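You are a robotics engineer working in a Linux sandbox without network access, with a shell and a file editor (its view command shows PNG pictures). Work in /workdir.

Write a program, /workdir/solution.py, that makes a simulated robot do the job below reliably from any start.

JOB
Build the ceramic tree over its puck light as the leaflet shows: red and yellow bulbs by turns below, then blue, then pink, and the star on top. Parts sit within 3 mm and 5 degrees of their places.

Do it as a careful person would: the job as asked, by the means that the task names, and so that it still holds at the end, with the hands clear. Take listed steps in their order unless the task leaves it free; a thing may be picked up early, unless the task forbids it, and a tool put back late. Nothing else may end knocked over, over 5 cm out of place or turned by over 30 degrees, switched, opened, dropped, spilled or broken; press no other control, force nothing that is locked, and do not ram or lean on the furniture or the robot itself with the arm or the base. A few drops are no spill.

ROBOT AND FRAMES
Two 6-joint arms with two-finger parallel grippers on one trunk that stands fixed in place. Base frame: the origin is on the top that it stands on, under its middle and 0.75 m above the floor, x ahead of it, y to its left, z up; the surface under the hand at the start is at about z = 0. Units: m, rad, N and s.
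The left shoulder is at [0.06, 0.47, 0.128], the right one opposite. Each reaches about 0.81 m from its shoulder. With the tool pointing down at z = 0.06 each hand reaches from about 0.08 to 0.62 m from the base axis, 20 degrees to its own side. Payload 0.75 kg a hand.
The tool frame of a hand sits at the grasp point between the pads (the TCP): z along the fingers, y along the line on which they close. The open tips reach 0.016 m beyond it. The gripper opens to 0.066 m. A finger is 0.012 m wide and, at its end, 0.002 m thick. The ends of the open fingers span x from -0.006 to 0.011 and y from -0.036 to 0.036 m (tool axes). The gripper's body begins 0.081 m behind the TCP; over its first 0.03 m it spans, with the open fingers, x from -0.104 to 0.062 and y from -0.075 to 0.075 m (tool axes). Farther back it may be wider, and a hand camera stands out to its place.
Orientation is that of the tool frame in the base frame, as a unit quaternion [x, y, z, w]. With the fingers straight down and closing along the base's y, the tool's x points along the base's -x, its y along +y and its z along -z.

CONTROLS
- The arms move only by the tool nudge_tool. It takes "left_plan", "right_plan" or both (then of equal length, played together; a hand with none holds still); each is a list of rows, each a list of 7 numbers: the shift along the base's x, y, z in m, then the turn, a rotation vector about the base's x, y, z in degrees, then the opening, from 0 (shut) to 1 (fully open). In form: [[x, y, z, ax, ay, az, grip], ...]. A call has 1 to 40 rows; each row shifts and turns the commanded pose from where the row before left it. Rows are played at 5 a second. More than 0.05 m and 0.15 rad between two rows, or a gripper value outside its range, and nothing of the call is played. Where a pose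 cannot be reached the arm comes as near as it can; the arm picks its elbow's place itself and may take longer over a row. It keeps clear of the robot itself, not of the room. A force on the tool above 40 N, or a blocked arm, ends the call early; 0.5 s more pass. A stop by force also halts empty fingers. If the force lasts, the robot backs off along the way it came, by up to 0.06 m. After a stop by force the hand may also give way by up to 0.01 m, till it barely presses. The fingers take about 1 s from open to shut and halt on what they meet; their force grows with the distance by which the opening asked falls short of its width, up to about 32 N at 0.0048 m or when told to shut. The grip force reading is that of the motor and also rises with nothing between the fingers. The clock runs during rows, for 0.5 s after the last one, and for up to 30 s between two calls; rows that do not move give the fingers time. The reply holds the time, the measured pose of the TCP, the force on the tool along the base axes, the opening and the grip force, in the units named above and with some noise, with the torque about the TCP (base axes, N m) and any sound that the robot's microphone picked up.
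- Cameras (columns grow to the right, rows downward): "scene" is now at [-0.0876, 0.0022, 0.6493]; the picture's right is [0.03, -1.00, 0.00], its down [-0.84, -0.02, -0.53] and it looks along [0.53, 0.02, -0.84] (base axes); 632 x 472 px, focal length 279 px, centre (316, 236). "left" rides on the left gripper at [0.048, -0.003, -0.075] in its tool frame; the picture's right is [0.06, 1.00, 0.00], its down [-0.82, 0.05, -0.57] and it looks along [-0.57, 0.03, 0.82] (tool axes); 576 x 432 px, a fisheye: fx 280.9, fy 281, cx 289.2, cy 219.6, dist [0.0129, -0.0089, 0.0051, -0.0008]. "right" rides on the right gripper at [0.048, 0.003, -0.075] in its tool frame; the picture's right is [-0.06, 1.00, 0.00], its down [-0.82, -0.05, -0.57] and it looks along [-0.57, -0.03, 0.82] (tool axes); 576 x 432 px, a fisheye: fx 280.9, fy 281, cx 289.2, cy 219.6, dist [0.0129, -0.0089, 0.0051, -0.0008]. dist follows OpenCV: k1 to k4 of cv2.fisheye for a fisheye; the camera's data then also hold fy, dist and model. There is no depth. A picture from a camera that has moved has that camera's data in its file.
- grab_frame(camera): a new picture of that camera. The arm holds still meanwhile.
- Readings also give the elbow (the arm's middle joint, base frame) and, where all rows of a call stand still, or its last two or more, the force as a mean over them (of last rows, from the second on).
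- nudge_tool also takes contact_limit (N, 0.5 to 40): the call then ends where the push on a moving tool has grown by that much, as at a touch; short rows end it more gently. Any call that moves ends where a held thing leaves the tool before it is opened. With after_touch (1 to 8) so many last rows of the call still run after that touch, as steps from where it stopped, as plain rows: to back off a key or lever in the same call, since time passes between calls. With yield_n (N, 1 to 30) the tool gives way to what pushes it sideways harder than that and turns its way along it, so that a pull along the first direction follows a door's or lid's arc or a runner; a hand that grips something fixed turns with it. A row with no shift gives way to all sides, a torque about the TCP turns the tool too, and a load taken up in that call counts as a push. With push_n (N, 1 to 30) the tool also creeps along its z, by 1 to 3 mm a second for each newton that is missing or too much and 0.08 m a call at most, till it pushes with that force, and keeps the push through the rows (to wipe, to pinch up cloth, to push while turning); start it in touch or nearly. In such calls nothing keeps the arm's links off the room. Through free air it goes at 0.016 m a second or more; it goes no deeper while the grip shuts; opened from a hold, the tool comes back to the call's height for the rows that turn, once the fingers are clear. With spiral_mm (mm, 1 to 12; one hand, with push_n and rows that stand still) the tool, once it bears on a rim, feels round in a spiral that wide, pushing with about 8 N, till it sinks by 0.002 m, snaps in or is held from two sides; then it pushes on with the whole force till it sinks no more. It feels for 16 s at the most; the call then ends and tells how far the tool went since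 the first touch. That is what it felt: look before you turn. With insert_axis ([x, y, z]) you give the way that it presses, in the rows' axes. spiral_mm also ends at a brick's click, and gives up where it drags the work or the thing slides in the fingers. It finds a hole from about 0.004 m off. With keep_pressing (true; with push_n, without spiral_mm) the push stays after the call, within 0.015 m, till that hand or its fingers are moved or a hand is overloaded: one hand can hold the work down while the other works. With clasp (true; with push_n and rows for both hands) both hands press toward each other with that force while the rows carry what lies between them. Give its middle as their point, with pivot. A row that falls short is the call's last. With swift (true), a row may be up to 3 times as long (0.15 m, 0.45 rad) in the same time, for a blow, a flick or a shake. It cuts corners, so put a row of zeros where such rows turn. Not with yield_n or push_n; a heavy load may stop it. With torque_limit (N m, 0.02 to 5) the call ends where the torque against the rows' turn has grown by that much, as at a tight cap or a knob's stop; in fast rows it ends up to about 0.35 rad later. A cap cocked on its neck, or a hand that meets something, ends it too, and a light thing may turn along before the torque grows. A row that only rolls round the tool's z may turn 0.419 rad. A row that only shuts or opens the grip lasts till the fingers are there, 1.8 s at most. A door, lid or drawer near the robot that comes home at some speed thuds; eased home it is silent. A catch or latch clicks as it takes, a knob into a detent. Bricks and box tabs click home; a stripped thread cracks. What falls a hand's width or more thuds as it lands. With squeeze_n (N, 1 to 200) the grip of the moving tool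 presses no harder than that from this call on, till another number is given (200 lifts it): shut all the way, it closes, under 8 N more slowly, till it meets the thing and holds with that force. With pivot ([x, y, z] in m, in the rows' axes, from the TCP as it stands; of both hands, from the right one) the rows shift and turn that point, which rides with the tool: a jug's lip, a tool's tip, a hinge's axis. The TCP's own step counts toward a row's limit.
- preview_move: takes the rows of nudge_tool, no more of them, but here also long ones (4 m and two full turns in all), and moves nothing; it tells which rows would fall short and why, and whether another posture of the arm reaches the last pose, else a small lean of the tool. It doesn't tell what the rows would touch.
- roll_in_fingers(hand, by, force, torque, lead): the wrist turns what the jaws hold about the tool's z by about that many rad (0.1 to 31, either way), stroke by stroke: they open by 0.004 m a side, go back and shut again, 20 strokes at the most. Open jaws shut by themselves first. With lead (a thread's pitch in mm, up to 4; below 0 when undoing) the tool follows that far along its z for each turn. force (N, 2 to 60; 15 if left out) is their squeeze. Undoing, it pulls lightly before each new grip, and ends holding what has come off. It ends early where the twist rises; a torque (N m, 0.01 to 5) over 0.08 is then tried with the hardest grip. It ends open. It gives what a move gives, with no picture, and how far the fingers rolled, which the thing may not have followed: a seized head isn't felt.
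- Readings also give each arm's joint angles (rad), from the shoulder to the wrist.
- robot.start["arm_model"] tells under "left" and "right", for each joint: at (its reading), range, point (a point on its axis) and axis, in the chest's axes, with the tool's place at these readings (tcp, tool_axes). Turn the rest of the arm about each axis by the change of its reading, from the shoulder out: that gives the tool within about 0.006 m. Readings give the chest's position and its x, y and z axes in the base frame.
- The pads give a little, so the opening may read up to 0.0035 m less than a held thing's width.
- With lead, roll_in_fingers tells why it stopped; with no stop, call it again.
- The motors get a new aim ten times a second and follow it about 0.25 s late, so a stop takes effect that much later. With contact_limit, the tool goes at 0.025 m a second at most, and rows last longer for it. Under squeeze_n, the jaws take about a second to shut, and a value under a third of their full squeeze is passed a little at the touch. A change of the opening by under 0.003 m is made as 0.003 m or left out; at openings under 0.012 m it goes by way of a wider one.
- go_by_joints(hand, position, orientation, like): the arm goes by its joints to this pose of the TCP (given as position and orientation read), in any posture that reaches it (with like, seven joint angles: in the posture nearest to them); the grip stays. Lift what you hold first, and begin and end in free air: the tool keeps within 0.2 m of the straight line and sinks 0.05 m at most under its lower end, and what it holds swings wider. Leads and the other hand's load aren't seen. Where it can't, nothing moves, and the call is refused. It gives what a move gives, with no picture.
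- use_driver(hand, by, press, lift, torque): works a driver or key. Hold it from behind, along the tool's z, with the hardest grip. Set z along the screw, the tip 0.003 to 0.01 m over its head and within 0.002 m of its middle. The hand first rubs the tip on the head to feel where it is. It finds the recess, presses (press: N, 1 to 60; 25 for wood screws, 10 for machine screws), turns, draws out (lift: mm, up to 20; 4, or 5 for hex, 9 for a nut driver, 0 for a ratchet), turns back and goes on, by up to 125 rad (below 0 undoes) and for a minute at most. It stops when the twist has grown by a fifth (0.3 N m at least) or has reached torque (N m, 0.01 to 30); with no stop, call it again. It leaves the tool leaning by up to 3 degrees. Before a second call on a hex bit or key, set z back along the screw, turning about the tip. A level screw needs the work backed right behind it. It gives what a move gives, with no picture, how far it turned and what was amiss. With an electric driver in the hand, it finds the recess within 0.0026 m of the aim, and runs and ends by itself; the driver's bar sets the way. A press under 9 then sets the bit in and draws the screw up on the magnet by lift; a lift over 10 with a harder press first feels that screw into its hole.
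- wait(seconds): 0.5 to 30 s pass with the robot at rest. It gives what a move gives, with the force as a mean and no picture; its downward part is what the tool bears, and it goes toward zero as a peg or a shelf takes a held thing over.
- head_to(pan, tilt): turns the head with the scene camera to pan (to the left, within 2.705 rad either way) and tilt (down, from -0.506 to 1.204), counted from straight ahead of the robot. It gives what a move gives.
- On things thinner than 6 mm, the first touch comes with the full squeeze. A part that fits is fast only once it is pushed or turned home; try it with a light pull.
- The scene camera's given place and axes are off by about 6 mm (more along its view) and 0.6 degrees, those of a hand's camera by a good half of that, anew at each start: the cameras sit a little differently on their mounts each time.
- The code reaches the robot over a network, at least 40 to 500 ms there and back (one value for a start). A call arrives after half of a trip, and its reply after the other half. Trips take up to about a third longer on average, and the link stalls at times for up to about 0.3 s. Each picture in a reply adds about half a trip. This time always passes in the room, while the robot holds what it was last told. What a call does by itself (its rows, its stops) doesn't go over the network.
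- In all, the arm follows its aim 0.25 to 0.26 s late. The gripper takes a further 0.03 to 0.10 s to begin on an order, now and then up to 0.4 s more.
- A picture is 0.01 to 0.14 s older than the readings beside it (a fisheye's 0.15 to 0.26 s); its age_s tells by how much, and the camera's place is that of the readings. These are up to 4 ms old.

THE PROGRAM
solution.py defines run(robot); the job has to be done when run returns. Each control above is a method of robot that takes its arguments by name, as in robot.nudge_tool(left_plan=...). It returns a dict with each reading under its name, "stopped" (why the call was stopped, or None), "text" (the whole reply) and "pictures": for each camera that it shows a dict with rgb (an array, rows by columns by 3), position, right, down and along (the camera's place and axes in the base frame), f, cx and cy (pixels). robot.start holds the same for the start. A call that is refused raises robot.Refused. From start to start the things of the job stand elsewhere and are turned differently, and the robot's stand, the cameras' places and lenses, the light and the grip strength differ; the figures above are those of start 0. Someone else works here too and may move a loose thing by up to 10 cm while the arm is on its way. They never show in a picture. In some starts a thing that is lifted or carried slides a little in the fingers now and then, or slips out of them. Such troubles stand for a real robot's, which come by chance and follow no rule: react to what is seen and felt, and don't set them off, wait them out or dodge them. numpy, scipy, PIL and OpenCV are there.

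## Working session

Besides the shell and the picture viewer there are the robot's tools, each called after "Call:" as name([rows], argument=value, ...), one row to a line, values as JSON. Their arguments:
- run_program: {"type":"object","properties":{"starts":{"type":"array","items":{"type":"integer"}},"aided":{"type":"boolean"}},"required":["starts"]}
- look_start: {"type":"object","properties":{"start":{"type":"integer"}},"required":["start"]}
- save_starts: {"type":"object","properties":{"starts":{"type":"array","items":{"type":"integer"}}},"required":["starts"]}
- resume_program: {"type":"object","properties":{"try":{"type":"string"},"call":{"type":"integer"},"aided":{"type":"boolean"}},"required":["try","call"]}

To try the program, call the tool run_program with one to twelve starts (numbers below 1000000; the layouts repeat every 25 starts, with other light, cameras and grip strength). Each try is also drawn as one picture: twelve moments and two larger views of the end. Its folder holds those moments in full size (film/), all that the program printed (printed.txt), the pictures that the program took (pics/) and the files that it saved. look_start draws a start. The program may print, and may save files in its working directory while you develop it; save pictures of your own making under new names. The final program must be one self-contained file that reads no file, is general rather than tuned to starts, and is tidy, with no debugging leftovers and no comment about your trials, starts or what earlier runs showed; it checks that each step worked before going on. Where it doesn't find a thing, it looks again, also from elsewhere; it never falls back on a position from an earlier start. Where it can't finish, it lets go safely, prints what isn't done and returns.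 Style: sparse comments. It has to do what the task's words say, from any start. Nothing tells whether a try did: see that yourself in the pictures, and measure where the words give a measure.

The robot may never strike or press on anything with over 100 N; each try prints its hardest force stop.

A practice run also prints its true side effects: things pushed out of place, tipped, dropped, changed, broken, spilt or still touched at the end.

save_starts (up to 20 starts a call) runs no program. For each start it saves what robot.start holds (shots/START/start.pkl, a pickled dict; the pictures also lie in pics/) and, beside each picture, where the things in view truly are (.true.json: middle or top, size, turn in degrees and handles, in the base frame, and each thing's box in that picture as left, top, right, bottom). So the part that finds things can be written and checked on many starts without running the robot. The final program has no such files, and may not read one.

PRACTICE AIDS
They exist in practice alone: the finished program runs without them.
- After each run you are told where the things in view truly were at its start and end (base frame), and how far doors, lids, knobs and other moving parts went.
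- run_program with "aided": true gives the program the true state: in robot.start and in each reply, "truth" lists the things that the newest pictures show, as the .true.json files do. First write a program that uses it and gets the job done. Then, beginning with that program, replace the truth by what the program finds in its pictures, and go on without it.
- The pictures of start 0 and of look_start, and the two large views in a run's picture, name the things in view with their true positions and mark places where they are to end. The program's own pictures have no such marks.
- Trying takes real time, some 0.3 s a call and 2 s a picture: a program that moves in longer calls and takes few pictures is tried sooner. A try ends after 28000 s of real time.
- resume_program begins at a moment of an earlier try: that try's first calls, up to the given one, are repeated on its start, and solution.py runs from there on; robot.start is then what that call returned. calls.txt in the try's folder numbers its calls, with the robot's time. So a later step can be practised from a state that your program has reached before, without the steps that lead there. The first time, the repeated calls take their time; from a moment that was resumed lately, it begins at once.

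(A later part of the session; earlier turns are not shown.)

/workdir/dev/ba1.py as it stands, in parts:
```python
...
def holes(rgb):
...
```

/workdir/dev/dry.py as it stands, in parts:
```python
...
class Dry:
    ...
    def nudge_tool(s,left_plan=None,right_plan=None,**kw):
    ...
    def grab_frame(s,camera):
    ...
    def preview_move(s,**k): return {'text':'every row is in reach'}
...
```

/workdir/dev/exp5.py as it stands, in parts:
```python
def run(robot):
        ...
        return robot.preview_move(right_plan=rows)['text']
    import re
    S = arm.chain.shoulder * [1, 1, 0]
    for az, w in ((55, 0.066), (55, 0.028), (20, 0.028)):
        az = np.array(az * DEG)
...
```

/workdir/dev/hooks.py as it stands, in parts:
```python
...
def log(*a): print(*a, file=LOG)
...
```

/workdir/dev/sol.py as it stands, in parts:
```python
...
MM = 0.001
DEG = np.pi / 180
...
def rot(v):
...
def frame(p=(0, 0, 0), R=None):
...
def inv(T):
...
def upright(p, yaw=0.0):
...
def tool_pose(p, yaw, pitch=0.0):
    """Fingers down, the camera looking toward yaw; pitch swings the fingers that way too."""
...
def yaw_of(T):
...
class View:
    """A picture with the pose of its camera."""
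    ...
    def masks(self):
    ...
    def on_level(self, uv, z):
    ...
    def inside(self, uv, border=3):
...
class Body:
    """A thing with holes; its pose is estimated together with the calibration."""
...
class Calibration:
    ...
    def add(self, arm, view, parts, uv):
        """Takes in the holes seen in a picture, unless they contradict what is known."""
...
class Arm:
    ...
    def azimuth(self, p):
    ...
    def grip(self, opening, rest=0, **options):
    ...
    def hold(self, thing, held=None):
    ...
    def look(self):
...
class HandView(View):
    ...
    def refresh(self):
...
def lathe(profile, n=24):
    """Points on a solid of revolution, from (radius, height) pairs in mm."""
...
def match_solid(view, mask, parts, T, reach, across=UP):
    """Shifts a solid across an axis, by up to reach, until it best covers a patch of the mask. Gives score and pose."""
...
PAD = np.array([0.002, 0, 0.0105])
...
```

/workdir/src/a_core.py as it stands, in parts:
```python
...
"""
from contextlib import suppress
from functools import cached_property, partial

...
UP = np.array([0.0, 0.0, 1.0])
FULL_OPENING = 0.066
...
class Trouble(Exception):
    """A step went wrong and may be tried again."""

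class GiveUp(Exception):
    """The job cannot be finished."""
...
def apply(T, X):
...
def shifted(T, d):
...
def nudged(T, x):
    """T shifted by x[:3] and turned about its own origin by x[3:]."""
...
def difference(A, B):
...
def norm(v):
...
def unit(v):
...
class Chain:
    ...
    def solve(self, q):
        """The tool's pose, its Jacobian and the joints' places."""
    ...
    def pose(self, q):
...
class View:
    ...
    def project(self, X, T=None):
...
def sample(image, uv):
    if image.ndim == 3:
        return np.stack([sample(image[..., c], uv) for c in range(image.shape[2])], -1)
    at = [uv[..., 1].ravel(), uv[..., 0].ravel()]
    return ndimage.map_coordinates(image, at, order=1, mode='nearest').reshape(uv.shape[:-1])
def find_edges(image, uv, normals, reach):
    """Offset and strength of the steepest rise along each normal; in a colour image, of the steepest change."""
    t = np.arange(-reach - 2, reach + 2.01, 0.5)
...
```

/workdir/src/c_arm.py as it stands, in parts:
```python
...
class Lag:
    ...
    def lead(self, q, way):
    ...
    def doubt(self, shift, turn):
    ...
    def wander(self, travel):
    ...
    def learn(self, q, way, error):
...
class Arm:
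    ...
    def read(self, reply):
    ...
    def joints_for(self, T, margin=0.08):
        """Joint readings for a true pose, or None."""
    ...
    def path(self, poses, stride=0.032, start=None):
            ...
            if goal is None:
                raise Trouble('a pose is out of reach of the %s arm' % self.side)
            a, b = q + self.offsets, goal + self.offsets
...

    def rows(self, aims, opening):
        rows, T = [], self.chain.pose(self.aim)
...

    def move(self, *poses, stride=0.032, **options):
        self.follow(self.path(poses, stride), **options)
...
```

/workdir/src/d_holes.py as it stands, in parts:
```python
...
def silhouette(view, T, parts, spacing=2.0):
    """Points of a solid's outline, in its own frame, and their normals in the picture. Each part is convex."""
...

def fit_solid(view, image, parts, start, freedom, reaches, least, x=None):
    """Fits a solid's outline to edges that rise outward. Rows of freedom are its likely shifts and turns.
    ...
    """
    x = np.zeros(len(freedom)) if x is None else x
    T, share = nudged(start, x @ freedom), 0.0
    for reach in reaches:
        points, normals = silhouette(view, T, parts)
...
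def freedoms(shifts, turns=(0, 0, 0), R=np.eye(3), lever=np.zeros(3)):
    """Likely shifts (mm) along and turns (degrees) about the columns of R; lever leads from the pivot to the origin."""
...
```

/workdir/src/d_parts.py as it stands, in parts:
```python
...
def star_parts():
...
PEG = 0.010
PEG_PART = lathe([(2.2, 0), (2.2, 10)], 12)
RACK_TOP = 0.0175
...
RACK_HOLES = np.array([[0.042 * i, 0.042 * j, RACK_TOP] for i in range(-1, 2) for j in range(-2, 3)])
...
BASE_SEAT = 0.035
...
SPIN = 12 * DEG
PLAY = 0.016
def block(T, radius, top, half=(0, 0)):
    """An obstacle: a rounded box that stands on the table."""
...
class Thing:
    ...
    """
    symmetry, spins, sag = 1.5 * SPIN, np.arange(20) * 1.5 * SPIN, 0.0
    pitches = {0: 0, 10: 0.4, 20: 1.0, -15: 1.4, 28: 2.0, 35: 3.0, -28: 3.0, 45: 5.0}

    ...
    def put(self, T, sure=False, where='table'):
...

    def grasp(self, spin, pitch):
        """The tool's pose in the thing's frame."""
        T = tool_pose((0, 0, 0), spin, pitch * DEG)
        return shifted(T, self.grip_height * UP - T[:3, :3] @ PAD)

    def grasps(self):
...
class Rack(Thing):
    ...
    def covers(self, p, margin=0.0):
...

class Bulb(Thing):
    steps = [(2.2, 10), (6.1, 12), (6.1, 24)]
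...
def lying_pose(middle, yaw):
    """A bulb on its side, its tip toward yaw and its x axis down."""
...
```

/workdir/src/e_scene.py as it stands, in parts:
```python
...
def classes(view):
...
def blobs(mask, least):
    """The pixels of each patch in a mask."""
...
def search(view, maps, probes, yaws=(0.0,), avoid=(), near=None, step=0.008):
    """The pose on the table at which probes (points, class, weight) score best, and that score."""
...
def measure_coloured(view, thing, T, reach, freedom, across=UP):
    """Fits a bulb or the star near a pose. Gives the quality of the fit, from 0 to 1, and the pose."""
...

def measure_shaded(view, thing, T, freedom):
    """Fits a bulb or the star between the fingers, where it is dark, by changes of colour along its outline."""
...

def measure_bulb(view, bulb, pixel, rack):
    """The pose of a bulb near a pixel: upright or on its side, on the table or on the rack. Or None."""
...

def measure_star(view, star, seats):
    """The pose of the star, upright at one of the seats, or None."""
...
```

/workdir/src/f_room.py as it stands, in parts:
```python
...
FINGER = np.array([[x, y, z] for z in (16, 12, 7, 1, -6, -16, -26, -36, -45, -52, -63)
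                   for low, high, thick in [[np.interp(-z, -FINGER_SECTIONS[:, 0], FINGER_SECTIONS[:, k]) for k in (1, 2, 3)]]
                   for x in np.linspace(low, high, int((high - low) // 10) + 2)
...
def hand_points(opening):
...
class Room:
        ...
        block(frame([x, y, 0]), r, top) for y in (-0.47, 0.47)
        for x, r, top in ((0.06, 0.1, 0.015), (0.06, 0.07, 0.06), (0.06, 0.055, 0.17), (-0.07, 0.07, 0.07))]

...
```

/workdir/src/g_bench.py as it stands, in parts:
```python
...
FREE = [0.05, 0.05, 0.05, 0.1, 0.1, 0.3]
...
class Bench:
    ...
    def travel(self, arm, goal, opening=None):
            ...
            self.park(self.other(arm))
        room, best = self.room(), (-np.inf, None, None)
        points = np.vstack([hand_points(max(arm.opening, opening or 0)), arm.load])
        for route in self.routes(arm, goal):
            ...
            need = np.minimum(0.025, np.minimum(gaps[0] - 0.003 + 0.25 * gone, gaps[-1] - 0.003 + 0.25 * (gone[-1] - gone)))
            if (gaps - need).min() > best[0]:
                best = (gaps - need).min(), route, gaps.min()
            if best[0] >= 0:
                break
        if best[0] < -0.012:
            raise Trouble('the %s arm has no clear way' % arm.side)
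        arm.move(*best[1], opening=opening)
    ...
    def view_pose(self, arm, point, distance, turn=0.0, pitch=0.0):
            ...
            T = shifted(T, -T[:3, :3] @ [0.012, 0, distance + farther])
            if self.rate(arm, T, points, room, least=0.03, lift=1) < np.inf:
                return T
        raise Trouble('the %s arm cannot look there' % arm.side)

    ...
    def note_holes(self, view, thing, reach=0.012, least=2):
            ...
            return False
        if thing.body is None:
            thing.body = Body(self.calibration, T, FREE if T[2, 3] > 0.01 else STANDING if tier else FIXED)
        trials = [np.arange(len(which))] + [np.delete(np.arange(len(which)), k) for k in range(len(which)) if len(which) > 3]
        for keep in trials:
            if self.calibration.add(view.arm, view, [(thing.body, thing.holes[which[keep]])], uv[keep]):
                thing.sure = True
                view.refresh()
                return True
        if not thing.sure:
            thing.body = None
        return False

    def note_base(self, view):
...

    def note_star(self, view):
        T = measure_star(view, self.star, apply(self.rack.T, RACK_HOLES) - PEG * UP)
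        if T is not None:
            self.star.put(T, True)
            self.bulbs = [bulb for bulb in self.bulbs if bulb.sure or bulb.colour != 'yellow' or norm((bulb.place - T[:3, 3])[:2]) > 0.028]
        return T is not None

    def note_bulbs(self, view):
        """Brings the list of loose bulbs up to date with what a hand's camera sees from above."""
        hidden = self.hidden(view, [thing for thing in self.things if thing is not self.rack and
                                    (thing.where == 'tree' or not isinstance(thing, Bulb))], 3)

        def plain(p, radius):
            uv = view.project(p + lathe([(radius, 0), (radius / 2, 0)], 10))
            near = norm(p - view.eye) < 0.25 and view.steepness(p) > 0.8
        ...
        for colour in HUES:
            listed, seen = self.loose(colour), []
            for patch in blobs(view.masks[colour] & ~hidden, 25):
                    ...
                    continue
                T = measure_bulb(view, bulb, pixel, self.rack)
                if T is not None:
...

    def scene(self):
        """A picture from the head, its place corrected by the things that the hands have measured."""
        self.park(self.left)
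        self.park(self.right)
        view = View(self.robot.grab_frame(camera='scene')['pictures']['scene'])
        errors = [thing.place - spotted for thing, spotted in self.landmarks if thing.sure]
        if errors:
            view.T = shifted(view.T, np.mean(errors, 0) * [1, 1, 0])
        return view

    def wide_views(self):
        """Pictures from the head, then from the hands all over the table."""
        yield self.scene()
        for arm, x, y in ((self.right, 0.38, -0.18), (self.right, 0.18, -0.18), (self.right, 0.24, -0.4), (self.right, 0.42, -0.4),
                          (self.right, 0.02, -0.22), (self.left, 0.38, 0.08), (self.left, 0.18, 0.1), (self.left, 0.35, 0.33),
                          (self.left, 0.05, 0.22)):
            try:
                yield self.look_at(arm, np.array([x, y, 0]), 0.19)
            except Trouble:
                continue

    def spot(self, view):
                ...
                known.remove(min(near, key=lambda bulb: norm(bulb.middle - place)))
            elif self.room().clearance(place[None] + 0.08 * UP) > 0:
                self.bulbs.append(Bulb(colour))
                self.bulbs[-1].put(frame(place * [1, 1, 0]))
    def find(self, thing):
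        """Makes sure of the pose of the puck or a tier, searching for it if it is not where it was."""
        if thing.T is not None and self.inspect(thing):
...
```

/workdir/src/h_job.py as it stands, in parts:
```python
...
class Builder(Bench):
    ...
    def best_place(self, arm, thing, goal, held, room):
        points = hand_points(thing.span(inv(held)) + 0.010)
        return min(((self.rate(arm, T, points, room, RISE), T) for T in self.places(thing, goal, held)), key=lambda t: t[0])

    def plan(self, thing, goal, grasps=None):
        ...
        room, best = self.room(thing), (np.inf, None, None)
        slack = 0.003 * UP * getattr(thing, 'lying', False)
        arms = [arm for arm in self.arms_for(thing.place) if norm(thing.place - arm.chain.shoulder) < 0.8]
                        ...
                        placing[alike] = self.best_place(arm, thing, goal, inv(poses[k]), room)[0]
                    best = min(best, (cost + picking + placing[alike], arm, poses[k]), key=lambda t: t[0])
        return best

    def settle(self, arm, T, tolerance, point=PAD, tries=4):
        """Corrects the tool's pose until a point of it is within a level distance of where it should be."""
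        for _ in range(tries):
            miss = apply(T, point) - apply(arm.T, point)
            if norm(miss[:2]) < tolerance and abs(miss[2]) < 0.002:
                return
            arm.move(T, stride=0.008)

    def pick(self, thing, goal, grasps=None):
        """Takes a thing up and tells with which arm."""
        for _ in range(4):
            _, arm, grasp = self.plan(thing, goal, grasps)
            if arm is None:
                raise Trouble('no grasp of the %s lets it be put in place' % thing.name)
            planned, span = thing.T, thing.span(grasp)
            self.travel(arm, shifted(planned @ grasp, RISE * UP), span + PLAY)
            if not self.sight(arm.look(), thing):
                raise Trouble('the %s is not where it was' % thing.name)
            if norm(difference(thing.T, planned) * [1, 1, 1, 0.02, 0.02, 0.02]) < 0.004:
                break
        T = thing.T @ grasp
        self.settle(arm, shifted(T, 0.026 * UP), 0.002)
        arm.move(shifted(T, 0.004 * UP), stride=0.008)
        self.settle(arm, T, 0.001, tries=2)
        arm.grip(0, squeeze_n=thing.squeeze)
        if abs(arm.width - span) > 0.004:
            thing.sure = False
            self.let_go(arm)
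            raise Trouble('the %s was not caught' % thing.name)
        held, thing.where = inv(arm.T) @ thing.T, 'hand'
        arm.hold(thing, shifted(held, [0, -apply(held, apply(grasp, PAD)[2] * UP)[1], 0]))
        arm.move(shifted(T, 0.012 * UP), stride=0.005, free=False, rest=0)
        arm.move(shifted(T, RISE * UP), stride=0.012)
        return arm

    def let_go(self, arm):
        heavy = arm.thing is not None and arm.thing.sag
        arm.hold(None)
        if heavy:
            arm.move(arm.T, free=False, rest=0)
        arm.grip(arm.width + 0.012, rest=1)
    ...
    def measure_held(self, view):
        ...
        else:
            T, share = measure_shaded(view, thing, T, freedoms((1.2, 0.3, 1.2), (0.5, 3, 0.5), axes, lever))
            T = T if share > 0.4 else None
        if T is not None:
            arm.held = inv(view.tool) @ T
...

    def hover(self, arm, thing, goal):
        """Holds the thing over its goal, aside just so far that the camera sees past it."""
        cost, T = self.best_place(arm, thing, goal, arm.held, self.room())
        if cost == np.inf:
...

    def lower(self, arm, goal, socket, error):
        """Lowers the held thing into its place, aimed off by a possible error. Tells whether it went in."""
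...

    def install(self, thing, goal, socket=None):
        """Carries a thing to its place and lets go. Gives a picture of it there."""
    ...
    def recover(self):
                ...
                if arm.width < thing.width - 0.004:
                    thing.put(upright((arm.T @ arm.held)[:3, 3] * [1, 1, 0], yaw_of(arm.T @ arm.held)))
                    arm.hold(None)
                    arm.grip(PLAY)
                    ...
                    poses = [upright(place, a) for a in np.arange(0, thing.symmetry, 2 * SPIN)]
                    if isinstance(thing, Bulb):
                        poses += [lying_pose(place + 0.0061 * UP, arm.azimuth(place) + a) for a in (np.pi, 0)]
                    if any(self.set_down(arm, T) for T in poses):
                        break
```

```bash
cd /workdir; python3 - <<'EOF'
import re
def sub(path, a, b, n=1):
    s=open(path).read(); assert s.count(a)>=1, (path, a); assert n!=1 or s.count(a)==1, (path,a,s.count(a)); open(path,'w').write(s.replace(a,b))
sub('src/a_core.py','from contextlib import suppress\n','import re\nfrom contextlib import suppress\n')
sub('src/a_core.py','''class GiveUp(Exception):''','''class OutOfReach(Trouble):
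    """A move was not made."""


class GiveUp(Exception):''')
P='src/c_arm.py'
sub(P,"raise Trouble('a pose is out of reach of the %s arm' % self.side)","raise OutOfReach('a pose is out of reach of the %s arm' % self.side)")
s=open(P).read()
a=s.index('    def rows(self'); b=s.index('    def move(self')
s=s[:a]+'''    def aims(self, path):
        """The joints' aims along a path, and the way that each joint goes last."""
        aims, last, way = [], self.q, np.zeros(6)
        for q in path:
            way = np.where(np.abs(q - last) > 4e-4, np.sign(q - last), way)
            aims.append(q + self.lag.lead(q, way))
            last = q
        return aims, way

    def rows(self, aims, split=True):
        rows, T = [], self.chain.pose(self.aim)
        for q in aims:
            goal = self.chain.pose(q)
            d = difference(goal, T)
            n = int(np.ceil(max(norm(d[:3]) / 0.049, norm(d[3:]) / 0.148, 1e-3))) if split else 1
            rows += [[*(d[:3] / n).tolist(), *np.degrees(d[3:] / n).tolist(), float(self.opening / FULL_OPENING)]] * n
            T = goal
        return rows

    def near_body(self, q):
        T, _, joints = self.chain.solve(q)
        ends = np.array([T[:2, 3], joints[4, :2]])
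        return norm(ends - self.chain.shoulder[:2]).min() < 0.21 or norm(ends).min() < 0.16

    def allows(self, path, skip=0):
        """Whether the robot's guard against touching itself lets the arm follow a path, its first poses aside."""
        if not any(self.near_body(q) for q in path[skip:]):
            return True
        aims = self.aims(path)[0][::-1 - len(path) // 40][::-1]
        text = self.robot.preview_move(**{self.side + '_plan': self.rows(aims, False)})['text']
        short = re.search(r'short: row (\\d+, )*(\\d+)', text)
        return not short or int(short.group(2)) <= skip

    def reaches(self, T):
        """Whether the arm may come down to a pose, and a little nearer to the body than that."""
        nearest = min((self.chain.shoulder, np.zeros(3)), key=lambda p: norm((p - T[:3, 3])[:2]))
        T = shifted(T, 0.0015 * unit((nearest - T[:3, 3]) * [1, 1, 0]))
        path = [self.joints_for(shifted(T, z * UP), 0.02) for z in (0.16, 0.08, 0.04, 0.02, 0)]
        path = [q for q in path if q is not None]
        approach = [self.q + (path[0] - self.q) * s for s in (0.25, 0.5, 0.75) if path]
        return len(path) > 1 and self.allows(approach + path, len(path) + 1)

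    def follow(self, path, opening=None, rest=1, free=True, **options):
        """Plays joint readings. Unless free, the tool may touch, and nothing is learnt of the lag."""
        if path:
            self.lag.wander(np.abs(path[-1] - self.q)[1:5].max())
            if not self.allows(path):
                self.refused.append(self.chain.pose(path[-1] + self.offsets))
                raise OutOfReach('the %s arm would come too near the body' % self.side)
        self.opening = min(self.opening if opening is None else opening, FULL_OPENING)
        aims, way = self.aims(path)
        # A joint creeps on for as long as its aim leads it, so the last row takes the lead back.
        easy = aims[-1] - 0.8 * way * self.lag.friction if aims else self.aim
        rows = self.rows(aims + (aims[-1:] or [easy]) * rest + [easy])
        for i in range(0, len(rows), 40):
            self.read(self.robot.nudge_tool(**{self.side + '_plan': rows[i:i + 40]}, **options))
            if self.reply['stopped']:
                self.aim, self.lag.x[:6] = self.q, 0
                self.lag.doubt(0.003, 0.005)
                raise Trouble('the %s arm was stopped: %s' % (self.side, self.reply['stopped']))
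        self.aim = easy
        if aims and free:
            self.check_arrival(path[-1])
            self.lag.learn(self.q, way, aims[-1] - self.q)

    def check_arrival(self, goal):
        if norm(difference(self.chain.pose(self.q), self.chain.pose(goal)) * [1, 1, 0.6, 0.2, 0.2, 0.2]) < 0.018:
            return
        if norm(self.force) < 8:
            # Nothing holds the arm back, so the robot has changed its own aim.
            self.aim = self.q + self.lag.lead(self.q, np.zeros(6))
            self.lag.doubt(0.005, 0.01)
        raise Trouble('the %s arm did not arrive' % self.side)

'''+s[b:]
open(P,'w').write(s)

P='src/e_scene.py'
s=open(P).read()
a=s.index('def measure_shaded'); b=s.index('def measure_bulb')
s=s[:a]+'''def measure_shaded(view, thing, T):
    """Fits a bulb or the star between the fingers, where it is dark: by a change of colour with a plain ground beyond it."""
    light = np.log(view.colours + 40)
    image = 120 * (light - 0.6 * light.mean(2, keepdims=True))
    points, normals = silhouette(view, T, thing.parts)
    trials = np.mgrid[-6:6.1:0.4, -7:7.1:0.7, -12:12.1:1.5].reshape(3, -1).T
    motion = trials @ freedoms((1, 0, 1), (0, 1, 0), view.tool[:3, :3], T[:3, 3] - apply(view.tool, PAD))
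    lever = points @ T[:3, :3].T
    uv = view.project(T[:3, 3] + lever + motion[:, None, :3] + np.cross(motion[:, None, 3:], lever))
    a, b, c, d = (cv2.remap(image, (uv + k * normals).astype(np.float32), None, cv2.INTER_LINEAR) for k in (-1.1, 1.1, 2.3, 4.3))
    score = (np.minimum(norm(a - b), 30) - 0.5 * np.minimum(norm(c - d), 30)).mean(1)
    belief = 4 * score - 3 * np.log(1 + norm(trials / [1.2, 1.2, 1.5]) ** 2)
    weights = np.exp(belief - belief.max()) * (norm((trials - trials[belief.argmax()]) / [1, 2, 4]) < 1)
    return nudged(T, np.average(motion, 0, weights))


'''+s[b:]
open(P,'w').write(s)
sub('src/a_core.py','''    if image.ndim == 3:
        return np.stack([sample(image[..., c], uv) for c in range(image.shape[2])], -1)
''','')
sub('src/a_core.py','''    if image.ndim == 3:
        rise = norm(rise)
''','')
sub('src/a_core.py','along each normal; in a colour image, of the steepest change.','along each normal.')
sub('src/d_holes.py','reaches, least, x=None):','reaches, least):')
sub('src/d_holes.py','''    x = np.zeros(len(freedom)) if x is None else x
    T, share = nudged(start, x @ freedom), 0.0
''','''    x, T, share = np.zeros(len(freedom)), start, 0.0
''')
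P='src/h_job.py'
sub(P,'''            T, share = measure_shaded(view, thing, T, freedoms((1.2, 0.3, 1.2), (0.5, 3, 0.5), axes, lever))
            T = T if share > 0.4 else None
''','''            T = measure_shaded(view, thing, T)
''')
EOF
sed -n 1,60p dev/dry.py
```

```text
"""kinematic stand-in for the robot: catches plain bugs before a real try"""
import sys; sys.path[:0]=['/workdir','/workdir/dev']
import importlib,numpy as np,os
from truth import *
os.chdir('/tmp'); S=importlib.import_module('solution')
class Dry:
    class Refused(Exception): pass
    def __init__(s,i):
        s.start=start(i); s.r=dict(s.start); s.t=0
        s.c={k:S.Chain(s.start['arm_model'][k],np.array(s.start['chest position'],float)) for k in('left','right')}
        s.q={k:np.array(s.start[k+'_joint angles'])[S.Chain.JOINTS] for k in s.c}
    def nudge_tool(s,left_plan=None,right_plan=None,**kw):
        for k,rows in(('left',left_plan),('right',right_plan)):
            for r in rows or []:
                assert np.linalg.norm(r[:3])<=0.05 and np.linalg.norm(np.radians(r[3:6]))<=0.15
                q=s.c[k].joints(S.nudged(s.c[k].pose(s.q[k]),np.r_[r[:3],np.radians(r[3:6])]),s.q[k]); assert q is not None; s.q[k]=q; s.t+=0.2
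                s.r[k+'_gripper_width']=r[6]*0.066 or getattr(s,'w',0)
            s.r[k+'_joint angles']=np.insert(s.q[k],2,0); s.r[k+'_position']=s.c[k].pose(s.q[k])[:3,3]
        s.t+=0.7; s.r['time']=round(s.t,1); s.r['stopped']=None; return dict(s.r)
    def grab_frame(s,camera):
        p=dict(s.start['pictures'][camera])
        if camera!='scene': p['rgb']=p['rgb']*0+128
        return {'pictures':{camera:p}}
    def preview_move(s,**k): return {'text':'every row is in reach'}
S.run(Dry(int(sys.argv[1])))
```

```bash
cd /workdir; cat > dev/ed.py <<'EOF'
def sub(path, a, b, n=1):
    path='/workdir/src/'+path if '/' not in path else path
    s=open(path).read(); assert s.count(a)==n, (path,a,s.count(a)); open(path,'w').write(s.replace(a,b))
def between(path, a, b, new):
    path='/workdir/src/'+path if '/' not in path else path
    s=open(path).read(); i=s.index(a); j=s.index(b,i+1) if b else len(s); open(path,'w').write(s[:i]+new+s[j:])
EOF
python3 - <<'EOF'
import sys; sys.path.insert(0,'dev')
from ed import *
P='d_parts.py'
sub(P,'''    def grasp(self, spin, pitch):
        """The tool's pose in the thing's frame."""
        T = tool_pose((0, 0, 0), spin, pitch * DEG)
        return shifted(T, self.grip_height * UP - T[:3, :3] @ PAD)
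''','''    def grasp(self, spin, pitch, edge=0.0):
        """The tool's pose in the thing's frame; edge moves the hold toward the camera's side of the pads."""
        T = tool_pose((0, 0, 0), spin, pitch * DEG)
        return shifted(T, self.grip_height * UP - T[:3, :3] @ (PAD + [edge, 0, 0]))
''')
between(P,'class Bulb(Thing):',None,'''class Ornament(Thing):
    """A bulb or the star. It stands on its peg, or lies with its x axis down."""
    squeeze, entry = 10, PEG

    @property
    def lying(self):
        return self.T[2, 2] < 0.5

    @property
    def middle(self):
        return apply(self.T, self.centre * UP)

    def span(self, grasp):
        return self.size[np.abs(grasp[:3, 1]).argmax()]

    def laid(self, place, yaw):
        """Its pose on its side, with its middle over a place and its tip toward yaw."""
        R = rot([0, 0, yaw]) @ rot([0, np.pi / 2, 0])
        return frame(place + self.width / 2 * UP - self.centre * R[:, 2], R)

    def side_grasp(self, yaw, pitch, height):
        """A grasp of it as it lies, raised until the fingertips just clear what it lies on."""
        T = tool_pose((0, 0, 0), yaw * DEG, pitch * DEG)
        T = shifted(T, -T[:3, :3] @ PAD)
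        T = shifted(T, max(0.001 - self.width / 2 - apply(T, FINGER)[:, 2].min(), 0) * UP)
        return shifted(frame(R=rot([0, -np.pi / 2, 0])) @ T, height * UP)

    def grasps(self):
        if not self.lying:
            return super().grasps()
        return [(cost, [self.side_grasp(180, pitch, self.waist)]) for pitch, cost in {48: 0, 42: 0.7, 53: 1.0, 36: 2.0}.items()]

    def flat_grasps(self):
        """Grasps for carrying it on its side: across it, from end to end, or askew, so that the fingers turn it."""
        ways = [(0, 0, self.waist), (180, 0, self.waist), (90, 4, self.size[2] / 2), (270, 4, self.size[2] / 2)]
        ways += [(yaw + skew, abs(skew) / 8, self.waist) for yaw in (0, 180) for skew in (-30, -15, 15, 30)]
        return sorted([(abs(pitch) / 20 + cost, [self.side_grasp(yaw, pitch, height)])
                       for yaw, cost, height in ways for pitch in (0, 20, -20, 35, -35)], key=lambda t: t[0])

    def blocks(self):
        if not self.sure:
            return [block(self.T, self.size[1] / 2 + 0.012, self.size[2] + 0.01)]
        if not self.lying:
            return self.standing_blocks()
        along = upright(apply(self.T, self.size[2] / 2 * UP), np.arctan2(self.T[1, 2], self.T[0, 2]))
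        return [block(along, self.size[1] / 2, self.place[2] + 0.0062, ((self.size[2] - self.size[1]) / 2, 0))]


class Bulb(Ornament):
    steps = [(2.2, 10), (6.1, 12), (6.1, 24)]
    parts = hulls = [lathe([(4.8, 10), (6.1, 11.3), (6.1, 24), (4.7, 29), (2.8, 33), (0.9, 36.5)]), PEG_PART]
    size, width, least_quality = (0.0122, 0.0122, 0.0365), 0.0122, 0.6
    centre, grip_height, waist = 0.021, 0.020, 0.020

    def __init__(self, colour):
        super().__init__(colour + ' bulb')
        self.colour = colour

    def grasps(self):
        spare = [(6 + k, [self.grasp(spin, -12, k * 0.003) for spin in self.spins]) for k in (1, 2)]
        return super().grasps() + spare * (not self.lying)

    def standing_blocks(self):
        return [block(self.T, 0.0062, self.place[2] + 0.029), block(self.T, 0.004, self.place[2] + 0.037)]


class Star(Ornament):
    colour, symmetry, spins = 'yellow', np.pi, (np.pi / 2, -np.pi / 2)
    parts = hulls = star_parts() + [PEG_PART]
    size, width, least_quality = (0.0073, 0.0382, 0.054), 0.0073, 0.42
    centre, grip_height, waist = 0.031, 0.037, 0.040

    @property
    def points(self):
        return np.vstack(self.parts[:5] + [PEG_PART[::3]])

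    def standing_blocks(self):
        return [block(self.T, 0.005, self.place[2] + 0.054, (0, 0.016))]
''')
sub(P,"    symmetry, spins, sag = 1.5 * SPIN, np.arange(20) * 1.5 * SPIN, 0.0\n","    symmetry, spins, sag, lying = 1.5 * SPIN, np.arange(20) * 1.5 * SPIN, 0.0, False\n")

P='e_scene.py'
between(P,'def measure_bulb','def measure_star','''def measure_loose(view, thing, pixel, rack):
    """The pose of a bulb or the star near a pixel: upright or on its side, on the table or on the rack. Or None."""
    trials = []
    for floor, foot in ((0.0, 0.0), (RACK_TOP, RACK_TOP - PEG)):
        if floor and not rack.covers(view.on_level(pixel, 0.025), 0.01):
            continue
        place = view.on_level(pixel, floor + thing.width / 2) - thing.width / 2 * UP
        poses = [thing.laid(place, yaw) for yaw in np.arange(30) * SPIN]
        if isinstance(thing, Bulb):
            poses.append(frame(view.on_level(pixel, foot + thing.centre) - thing.centre * UP))
        for T in poses:
            score, T = match_solid(view, view.masks[thing.colour], thing.parts, T, 0.012)
            if rack.covers(apply(T, thing.centre * UP)) == bool(floor):
                trials.append((score, T))
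    best = 0.6, None
    for lying in (False, True):
        score, T = max((t for t in trials if (t[1][2, 2] < 0.5) == lying), key=lambda t: t[0], default=(0, None))
        if score > 0.45:
            fit = measure_coloured(view, thing, T, 0.0, freedoms((4, 4, 0), (0, 0, 15 * lying)))
            best = max(best, fit, key=lambda t: t[0])
    return best[1]


''')
sub('f_room.py',"((0.06, 0.1, 0.015), (0.06, 0.07, 0.06),","((0.06, 0.1, 0.015), (0.06, 0.09, 0.06),")

P='g_bench.py'
sub(P,'measure_bulb(view, bulb','measure_loose(view, bulb')
sub(P,'''            if (gaps - need).min() > best[0]:
                best = (gaps - need).min(), route, gaps.min()
''','''            if (gaps - need).min() > best[0] and arm.allows(path[1:]):
                best = (gaps - need).min(), route
''')
sub(P,'(-np.inf, None, None)\n        points = np.vstack([hand_points(max','(-0.012, None)\n        points = np.vstack([hand_points(max')
sub(P,'''        if best[0] < -0.012:
            raise Trouble('the %s arm has no clear way' % arm.side)''','''        if best[1] is None:
            raise OutOfReach('the %s arm has no clear way' % arm.side)''')
sub(P,"least=0.03, lift=1) < np.inf:","least=0.03, lift=1) < np.inf and arm.reaches(T):")
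sub(P,"raise Trouble('the %s arm cannot look there' % arm.side)","raise OutOfReach('the %s arm cannot look there' % arm.side)")
between(P,'    def note_star','    def note_bulbs','''    def note_star(self, view):
        """Looks for the star in the rack and, once it has been missed there, lying about."""
        star = self.star
        T = measure_star(view, star, apply(self.rack.T, RACK_HOLES) - PEG * UP)
        if T is None and star.T is not None:
            hidden = self.hidden(view, [thing for thing in self.things if thing.where == 'tree'], 3)
            patch = max(blobs(view.masks[star.colour] & ~hidden, 150), key=len, default=None)
            T = None if patch is None else measure_loose(view, star, patch.mean(0), self.rack)
        if T is not None:
            star.put(T, True)
            self.bulbs = [bulb for bulb in self.bulbs
                          if bulb.sure or bulb.colour != star.colour or norm((bulb.place - star.middle)[:2]) > 0.028]

''')
sub(P,'''        if thing.body is None:
            thing.body = Body(self.calibration, T, FREE if T[2, 3] > 0.01 else STANDING if tier else FIXED)
        trials = [np.arange(len(which))] + [np.delete(np.arange(len(which)), k) for k in range(len(which)) if len(which) > 3]
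        for keep in trials:
            if self.calibration.add(view.arm, view, [(thing.body, thing.holes[which[keep]])], uv[keep]):
                thing.sure = True
                view.refresh()
                return True
        if not thing.sure:
            thing.body = None
        return False
''','''        every, known = np.arange(len(which)), thing.body
        for sigma in [None] if known else [FIXED] if not tier else [FREE] if T[2, 3] > 0.01 else [STANDING, FREE]:
            thing.body = known or Body(self.calibration, T, sigma)
            for keep in [every] + [np.delete(every, k) for k in every if len(which) > 3]:
                if self.calibration.add(view.arm, view, [(thing.body, thing.holes[which[keep]])], uv[keep]):
                    thing.sure = True
                    view.refresh()
                    return True
        thing.body = known
        return False
''')
between(P,'    def scene(self):','    def wide_views','''    def scene(self):
        """A picture from the head, its place corrected by the things that the hands have measured."""
        view = View(self.robot.grab_frame(camera='scene')['pictures']['scene'])
        errors = [thing.place - spotted for thing, spotted in self.landmarks if thing.sure]
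        if errors:
            view.T = shifted(view.T, np.mean(errors, 0) * [1, 1, 0])
        return view

    def watch(self, view):
        """Notices if someone has moved the puck or a tier, by bare table where it should be."""
        loose = [thing for thing in [self.puck] + self.tiers if thing.where == 'table']
        for picture in (view, self.scene()) if loose else ():
            wood = classes(picture)['wood'].astype(np.float32)
            for thing in loose:
                uv = picture.project(apply(thing.T, lathe([(thing.steps[0][0] - 13, 9)], 16)))
                if (sample(wood, uv) * picture.inside(uv)).mean() > 0.3:
                    thing.put(None)
                    raise Trouble('the %s has been moved' % thing.name)

''')
sub(P,'''        yield self.scene()
''','''        self.park(self.left)
        self.park(self.right)
        yield self.scene()
''')
sub(P,'''            elif self.room().clearance(place[None] + 0.08 * UP) > 0:
''','''            elif colour == self.star.colour and self.star.T is None and sum(b.sure and b.colour == colour for b in self.bulbs) > 2:
                self.star.put(frame(place * [1, 1, 0]))
            elif self.room().clearance(place[None] + 0.08 * UP) > 0:
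''')
sub(P,'''        """Makes sure of the pose of the puck or a tier, searching''','''        """Makes sure of the pose of the puck, a tier or the star, searching''')

P='h_job.py'
sub(P,'''        return min(((self.rate(arm, T, points, room, RISE), T) for T in self.places(thing, goal, held)), key=lambda t: t[0])
''','''        rated = [(self.rate(arm, T, points, room, RISE), T) for T in self.places(thing, goal, held)]
        return next((t for t in sorted(rated, key=lambda t: t[0]) if t[0] < np.inf and arm.reaches(t[1])), (np.inf, None))
''')
sub(P,"slack = 0.003 * UP * getattr(thing, 'lying', False)","slack = 0.003 * UP * thing.lying")
sub(P,'''                    best = min(best, (cost + picking + placing[alike], arm, poses[k]), key=lambda t: t[0])
''','''                    if cost + picking + placing[alike] < best[0] and arm.reaches(thing.T @ poses[k]):
                        best = cost + picking + placing[alike], arm, poses[k]
''')
between(P,'    def settle','    def let_go','''    def settle(self, arm, T, tolerance, point=PAD, tries=4):
        """Corrects the tool's pose until a point of it is within a level and a vertical distance of where it should be."""
        for _ in range(tries):
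            miss = apply(T, point) - apply(arm.T, point)
            if norm(miss[:2]) < tolerance[0] * MM and abs(miss[2]) < tolerance[1] * MM:
                return
            try:
                arm.move(T, stride=0.008)
            except OutOfReach:
                if norm(miss) > 0.005:
                    raise

    def approach(self, thing, goal, grasps):
        """Brings a hand over a thing, until a look from there confirms the plan. Gives arm and grasp."""
        for _ in range(4):
            _, arm, grasp = self.plan(thing, goal, grasps)
            if arm is None:
                break
            planned, opening = thing.T, thing.span(grasp) + PLAY
            self.travel(arm, shifted(planned @ grasp, RISE * UP), opening)
            view = arm.look()
            if not self.sight(view, thing):
                raise Trouble('the %s is not where it was' % thing.name)
            self.watch(view)
            self.note_bulbs(view, thing)
            T = thing.T @ grasp
            roomy = self.room(thing).clearance(apply(shifted(T, 0.003 * UP * thing.lying), hand_points(opening))) > -0.002
            if norm(difference(thing.T, planned) * [1, 1, 1, 0.02, 0.02, 0.02]) < 0.004 and roomy and arm.reaches(T):
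                return arm, grasp
        raise OutOfReach('no grasp of the %s lets it be put in place' % thing.name)

    def pick(self, thing, goal, grasps=None):
        """Takes a thing up and tells with which arm."""
        arm, grasp = self.approach(thing, goal, grasps)
        T = thing.T @ grasp
        self.settle(arm, shifted(T, 0.026 * UP), (2, 5))
        arm.move(shifted(T, 0.004 * UP), stride=0.008)
        self.settle(arm, T, (1, 2), tries=3)
        arm.grip(0, squeeze_n=thing.squeeze)
        if abs(arm.width - thing.span(grasp)) > 0.004:
            thing.sure = False
            self.let_go(arm)
            raise Trouble('the %s was not caught' % thing.name)
        held, thing.where = inv(arm.T) @ thing.T, 'hand'
        if thing.lying:
            # The fingers have turned it parallel to themselves.
            k = np.abs(held[1, :3]).argmax()
            turn = rot(np.cross(held[:3, k], [0, np.sign(held[1, k]), 0]))
            held = frame(PAD, turn) @ shifted(held, -PAD)
        arm.hold(thing, shifted(held, [0, -apply(held, apply(grasp, PAD)[2] * UP)[1], 0]))
        arm.move(shifted(T, 0.012 * UP), stride=0.005, free=False, rest=0)
        arm.move(shifted(T, RISE * UP), stride=0.012)
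        return arm

''')
between(P,'    def lower','    def install','''    def sink(self, arm, T):
        """Lowers the hand against the joints' friction, but not against an obstacle. Tells whether it got down."""
        lower, bearing = T, arm.force[2]
        for _ in range(3):
            arm.move(lower, stride=0.003, free=False)
            high = arm.place[2] - T[2, 3]
            if high < 0.0035 or arm.force[2] - min(bearing, 0) > 7:
                break
            lower = shifted(lower, -min(high, 0.005) * UP)
        return high < 0.35 * arm.thing.entry

    def lower(self, arm, goal, socket, error):
        """Lowers the held thing into its place, aimed off by a possible error. Tells whether it went in."""
        for _ in range(3):
            held, spin = arm.held, self.hover(arm, goal)
            view = arm.look()
            self.measure_held(view)
            if norm(difference(arm.held, held)[3:]) < 3 * DEG:
                break
        if socket:
            goal = self.aim(view, goal, *socket)
        T = goal @ spin @ inv(arm.held)
        T = shifted(T, tool_pose((0, 0, 0), yaw_of(T @ np.diag([-1, 1, -1, 1])))[:3, :2] @ error)
        above = shifted(T, (arm.thing.entry + 0.003) * UP)
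        arm.move(shifted(above, 0.007 * UP), shifted(above, 0.002 * UP), stride=0.008)
        self.settle(arm, above, (0.8, 3.5), arm.held[:3, 3])
        if self.sink(arm, T):
            return True
        arm.move(shifted(above, 0.005 * UP), stride=0.008, free=False)
        return False

''')
sub(P,'''    def hover(self, arm, thing, goal):
        """Holds the thing over its goal, aside just so far that the camera sees past it."""
''','''    def hover(self, arm, goal):
        """Holds the thing over its goal, aside just so far that the camera sees past it. Gives its spin there."""
        thing = arm.thing
''')
sub(P,'''                    if isinstance(thing, Bulb):
                        poses += [lying_pose(place + 0.0061 * UP, arm.azimuth(place) + a) for a in (np.pi, 0)]
''','''                    if isinstance(thing, Ornament):
                        poses += [thing.laid(place, arm.azimuth(place) + a) for a in (np.pi, 0)]
''')
sub(P,'''                    thing.put(upright((arm.T @ arm.held)[:3, 3] * [1, 1, 0], yaw_of(arm.T @ arm.held)))
''','''                    T = arm.T @ arm.held
                    below = [tier.place[2] + tier.shoulder for tier in self.tiers if tier.where == 'tree'] + [BASE_SEAT]
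                    on_tree = isinstance(thing, Tier) and norm((T[:3, 3] - self.base.place)[:2]) < 0.03
                    thing.put(upright([T[0, 3], T[1, 3], max(below) * on_tree], yaw_of(T)))
''')
sub('g_bench.py','''    def note_bulbs(self, view):
        """Brings the list of loose bulbs up to date with what a hand's camera sees from above."""
        hidden = self.hidden(view, [thing for thing in self.things if thing is not self.rack and
                                    (thing.where == 'tree' or not isinstance(thing, Bulb))], 3)
''','''    def note_bulbs(self, view, leave=None):
        """Brings the list of loose bulbs up to date with what a hand's camera sees from above."""
        hidden = self.hidden(view, [thing for thing in self.things if thing is not self.rack and
                                    (thing.where == 'tree' or thing is leave or not isinstance(thing, Bulb))], 3)
''')
sub('g_bench.py',"listed, seen = self.loose(colour), []","listed, seen = [bulb for bulb in self.loose(colour) if bulb is not leave], []")
EOF
grep -n "note_star" src/*.py
```

```text
src/g_bench.py:159:    def note_star(self, view):
src/g_bench.py:221:            self.note_star(view)
src/i_tree.py:70:                self.note_star(view)
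src/i_tree.py:73:                self.note_star(self.look_at(arm, bulb.middle, 0.08, -30, 20))
```

```bash
cd /workdir; ls; wc -l src/*.py; cat build.sh mk.sh
```

```text
build.sh
dev
mk.sh
mont.py
pics
runs
shots
solution.py
src
start0
truth.py
v
zoom.py
  293 src/a_core.py
  136 src/b_calib.py
  226 src/c_arm.py
  166 src/d_holes.py
  203 src/d_parts.py
  200 src/e_scene.py
   71 src/f_room.py
  331 src/g_bench.py
  229 src/h_job.py
  230 src/i_tree.py
 2085 total
#!/bin/sh
cd /workdir && cat src/*.py > dev/sol.py && python3 -c "import ast;ast.parse(open('/workdir/dev/sol.py').read())"
#!/bin/sh
# mk.sh file... : solution.py = sources + dev hooks + the given files
cd /workdir && ./build.sh && cat dev/sol.py dev/hooks.py "$@" > solution.py && python3 -c "import ast;ast.parse(open('/workdir/solution.py').read())"
```

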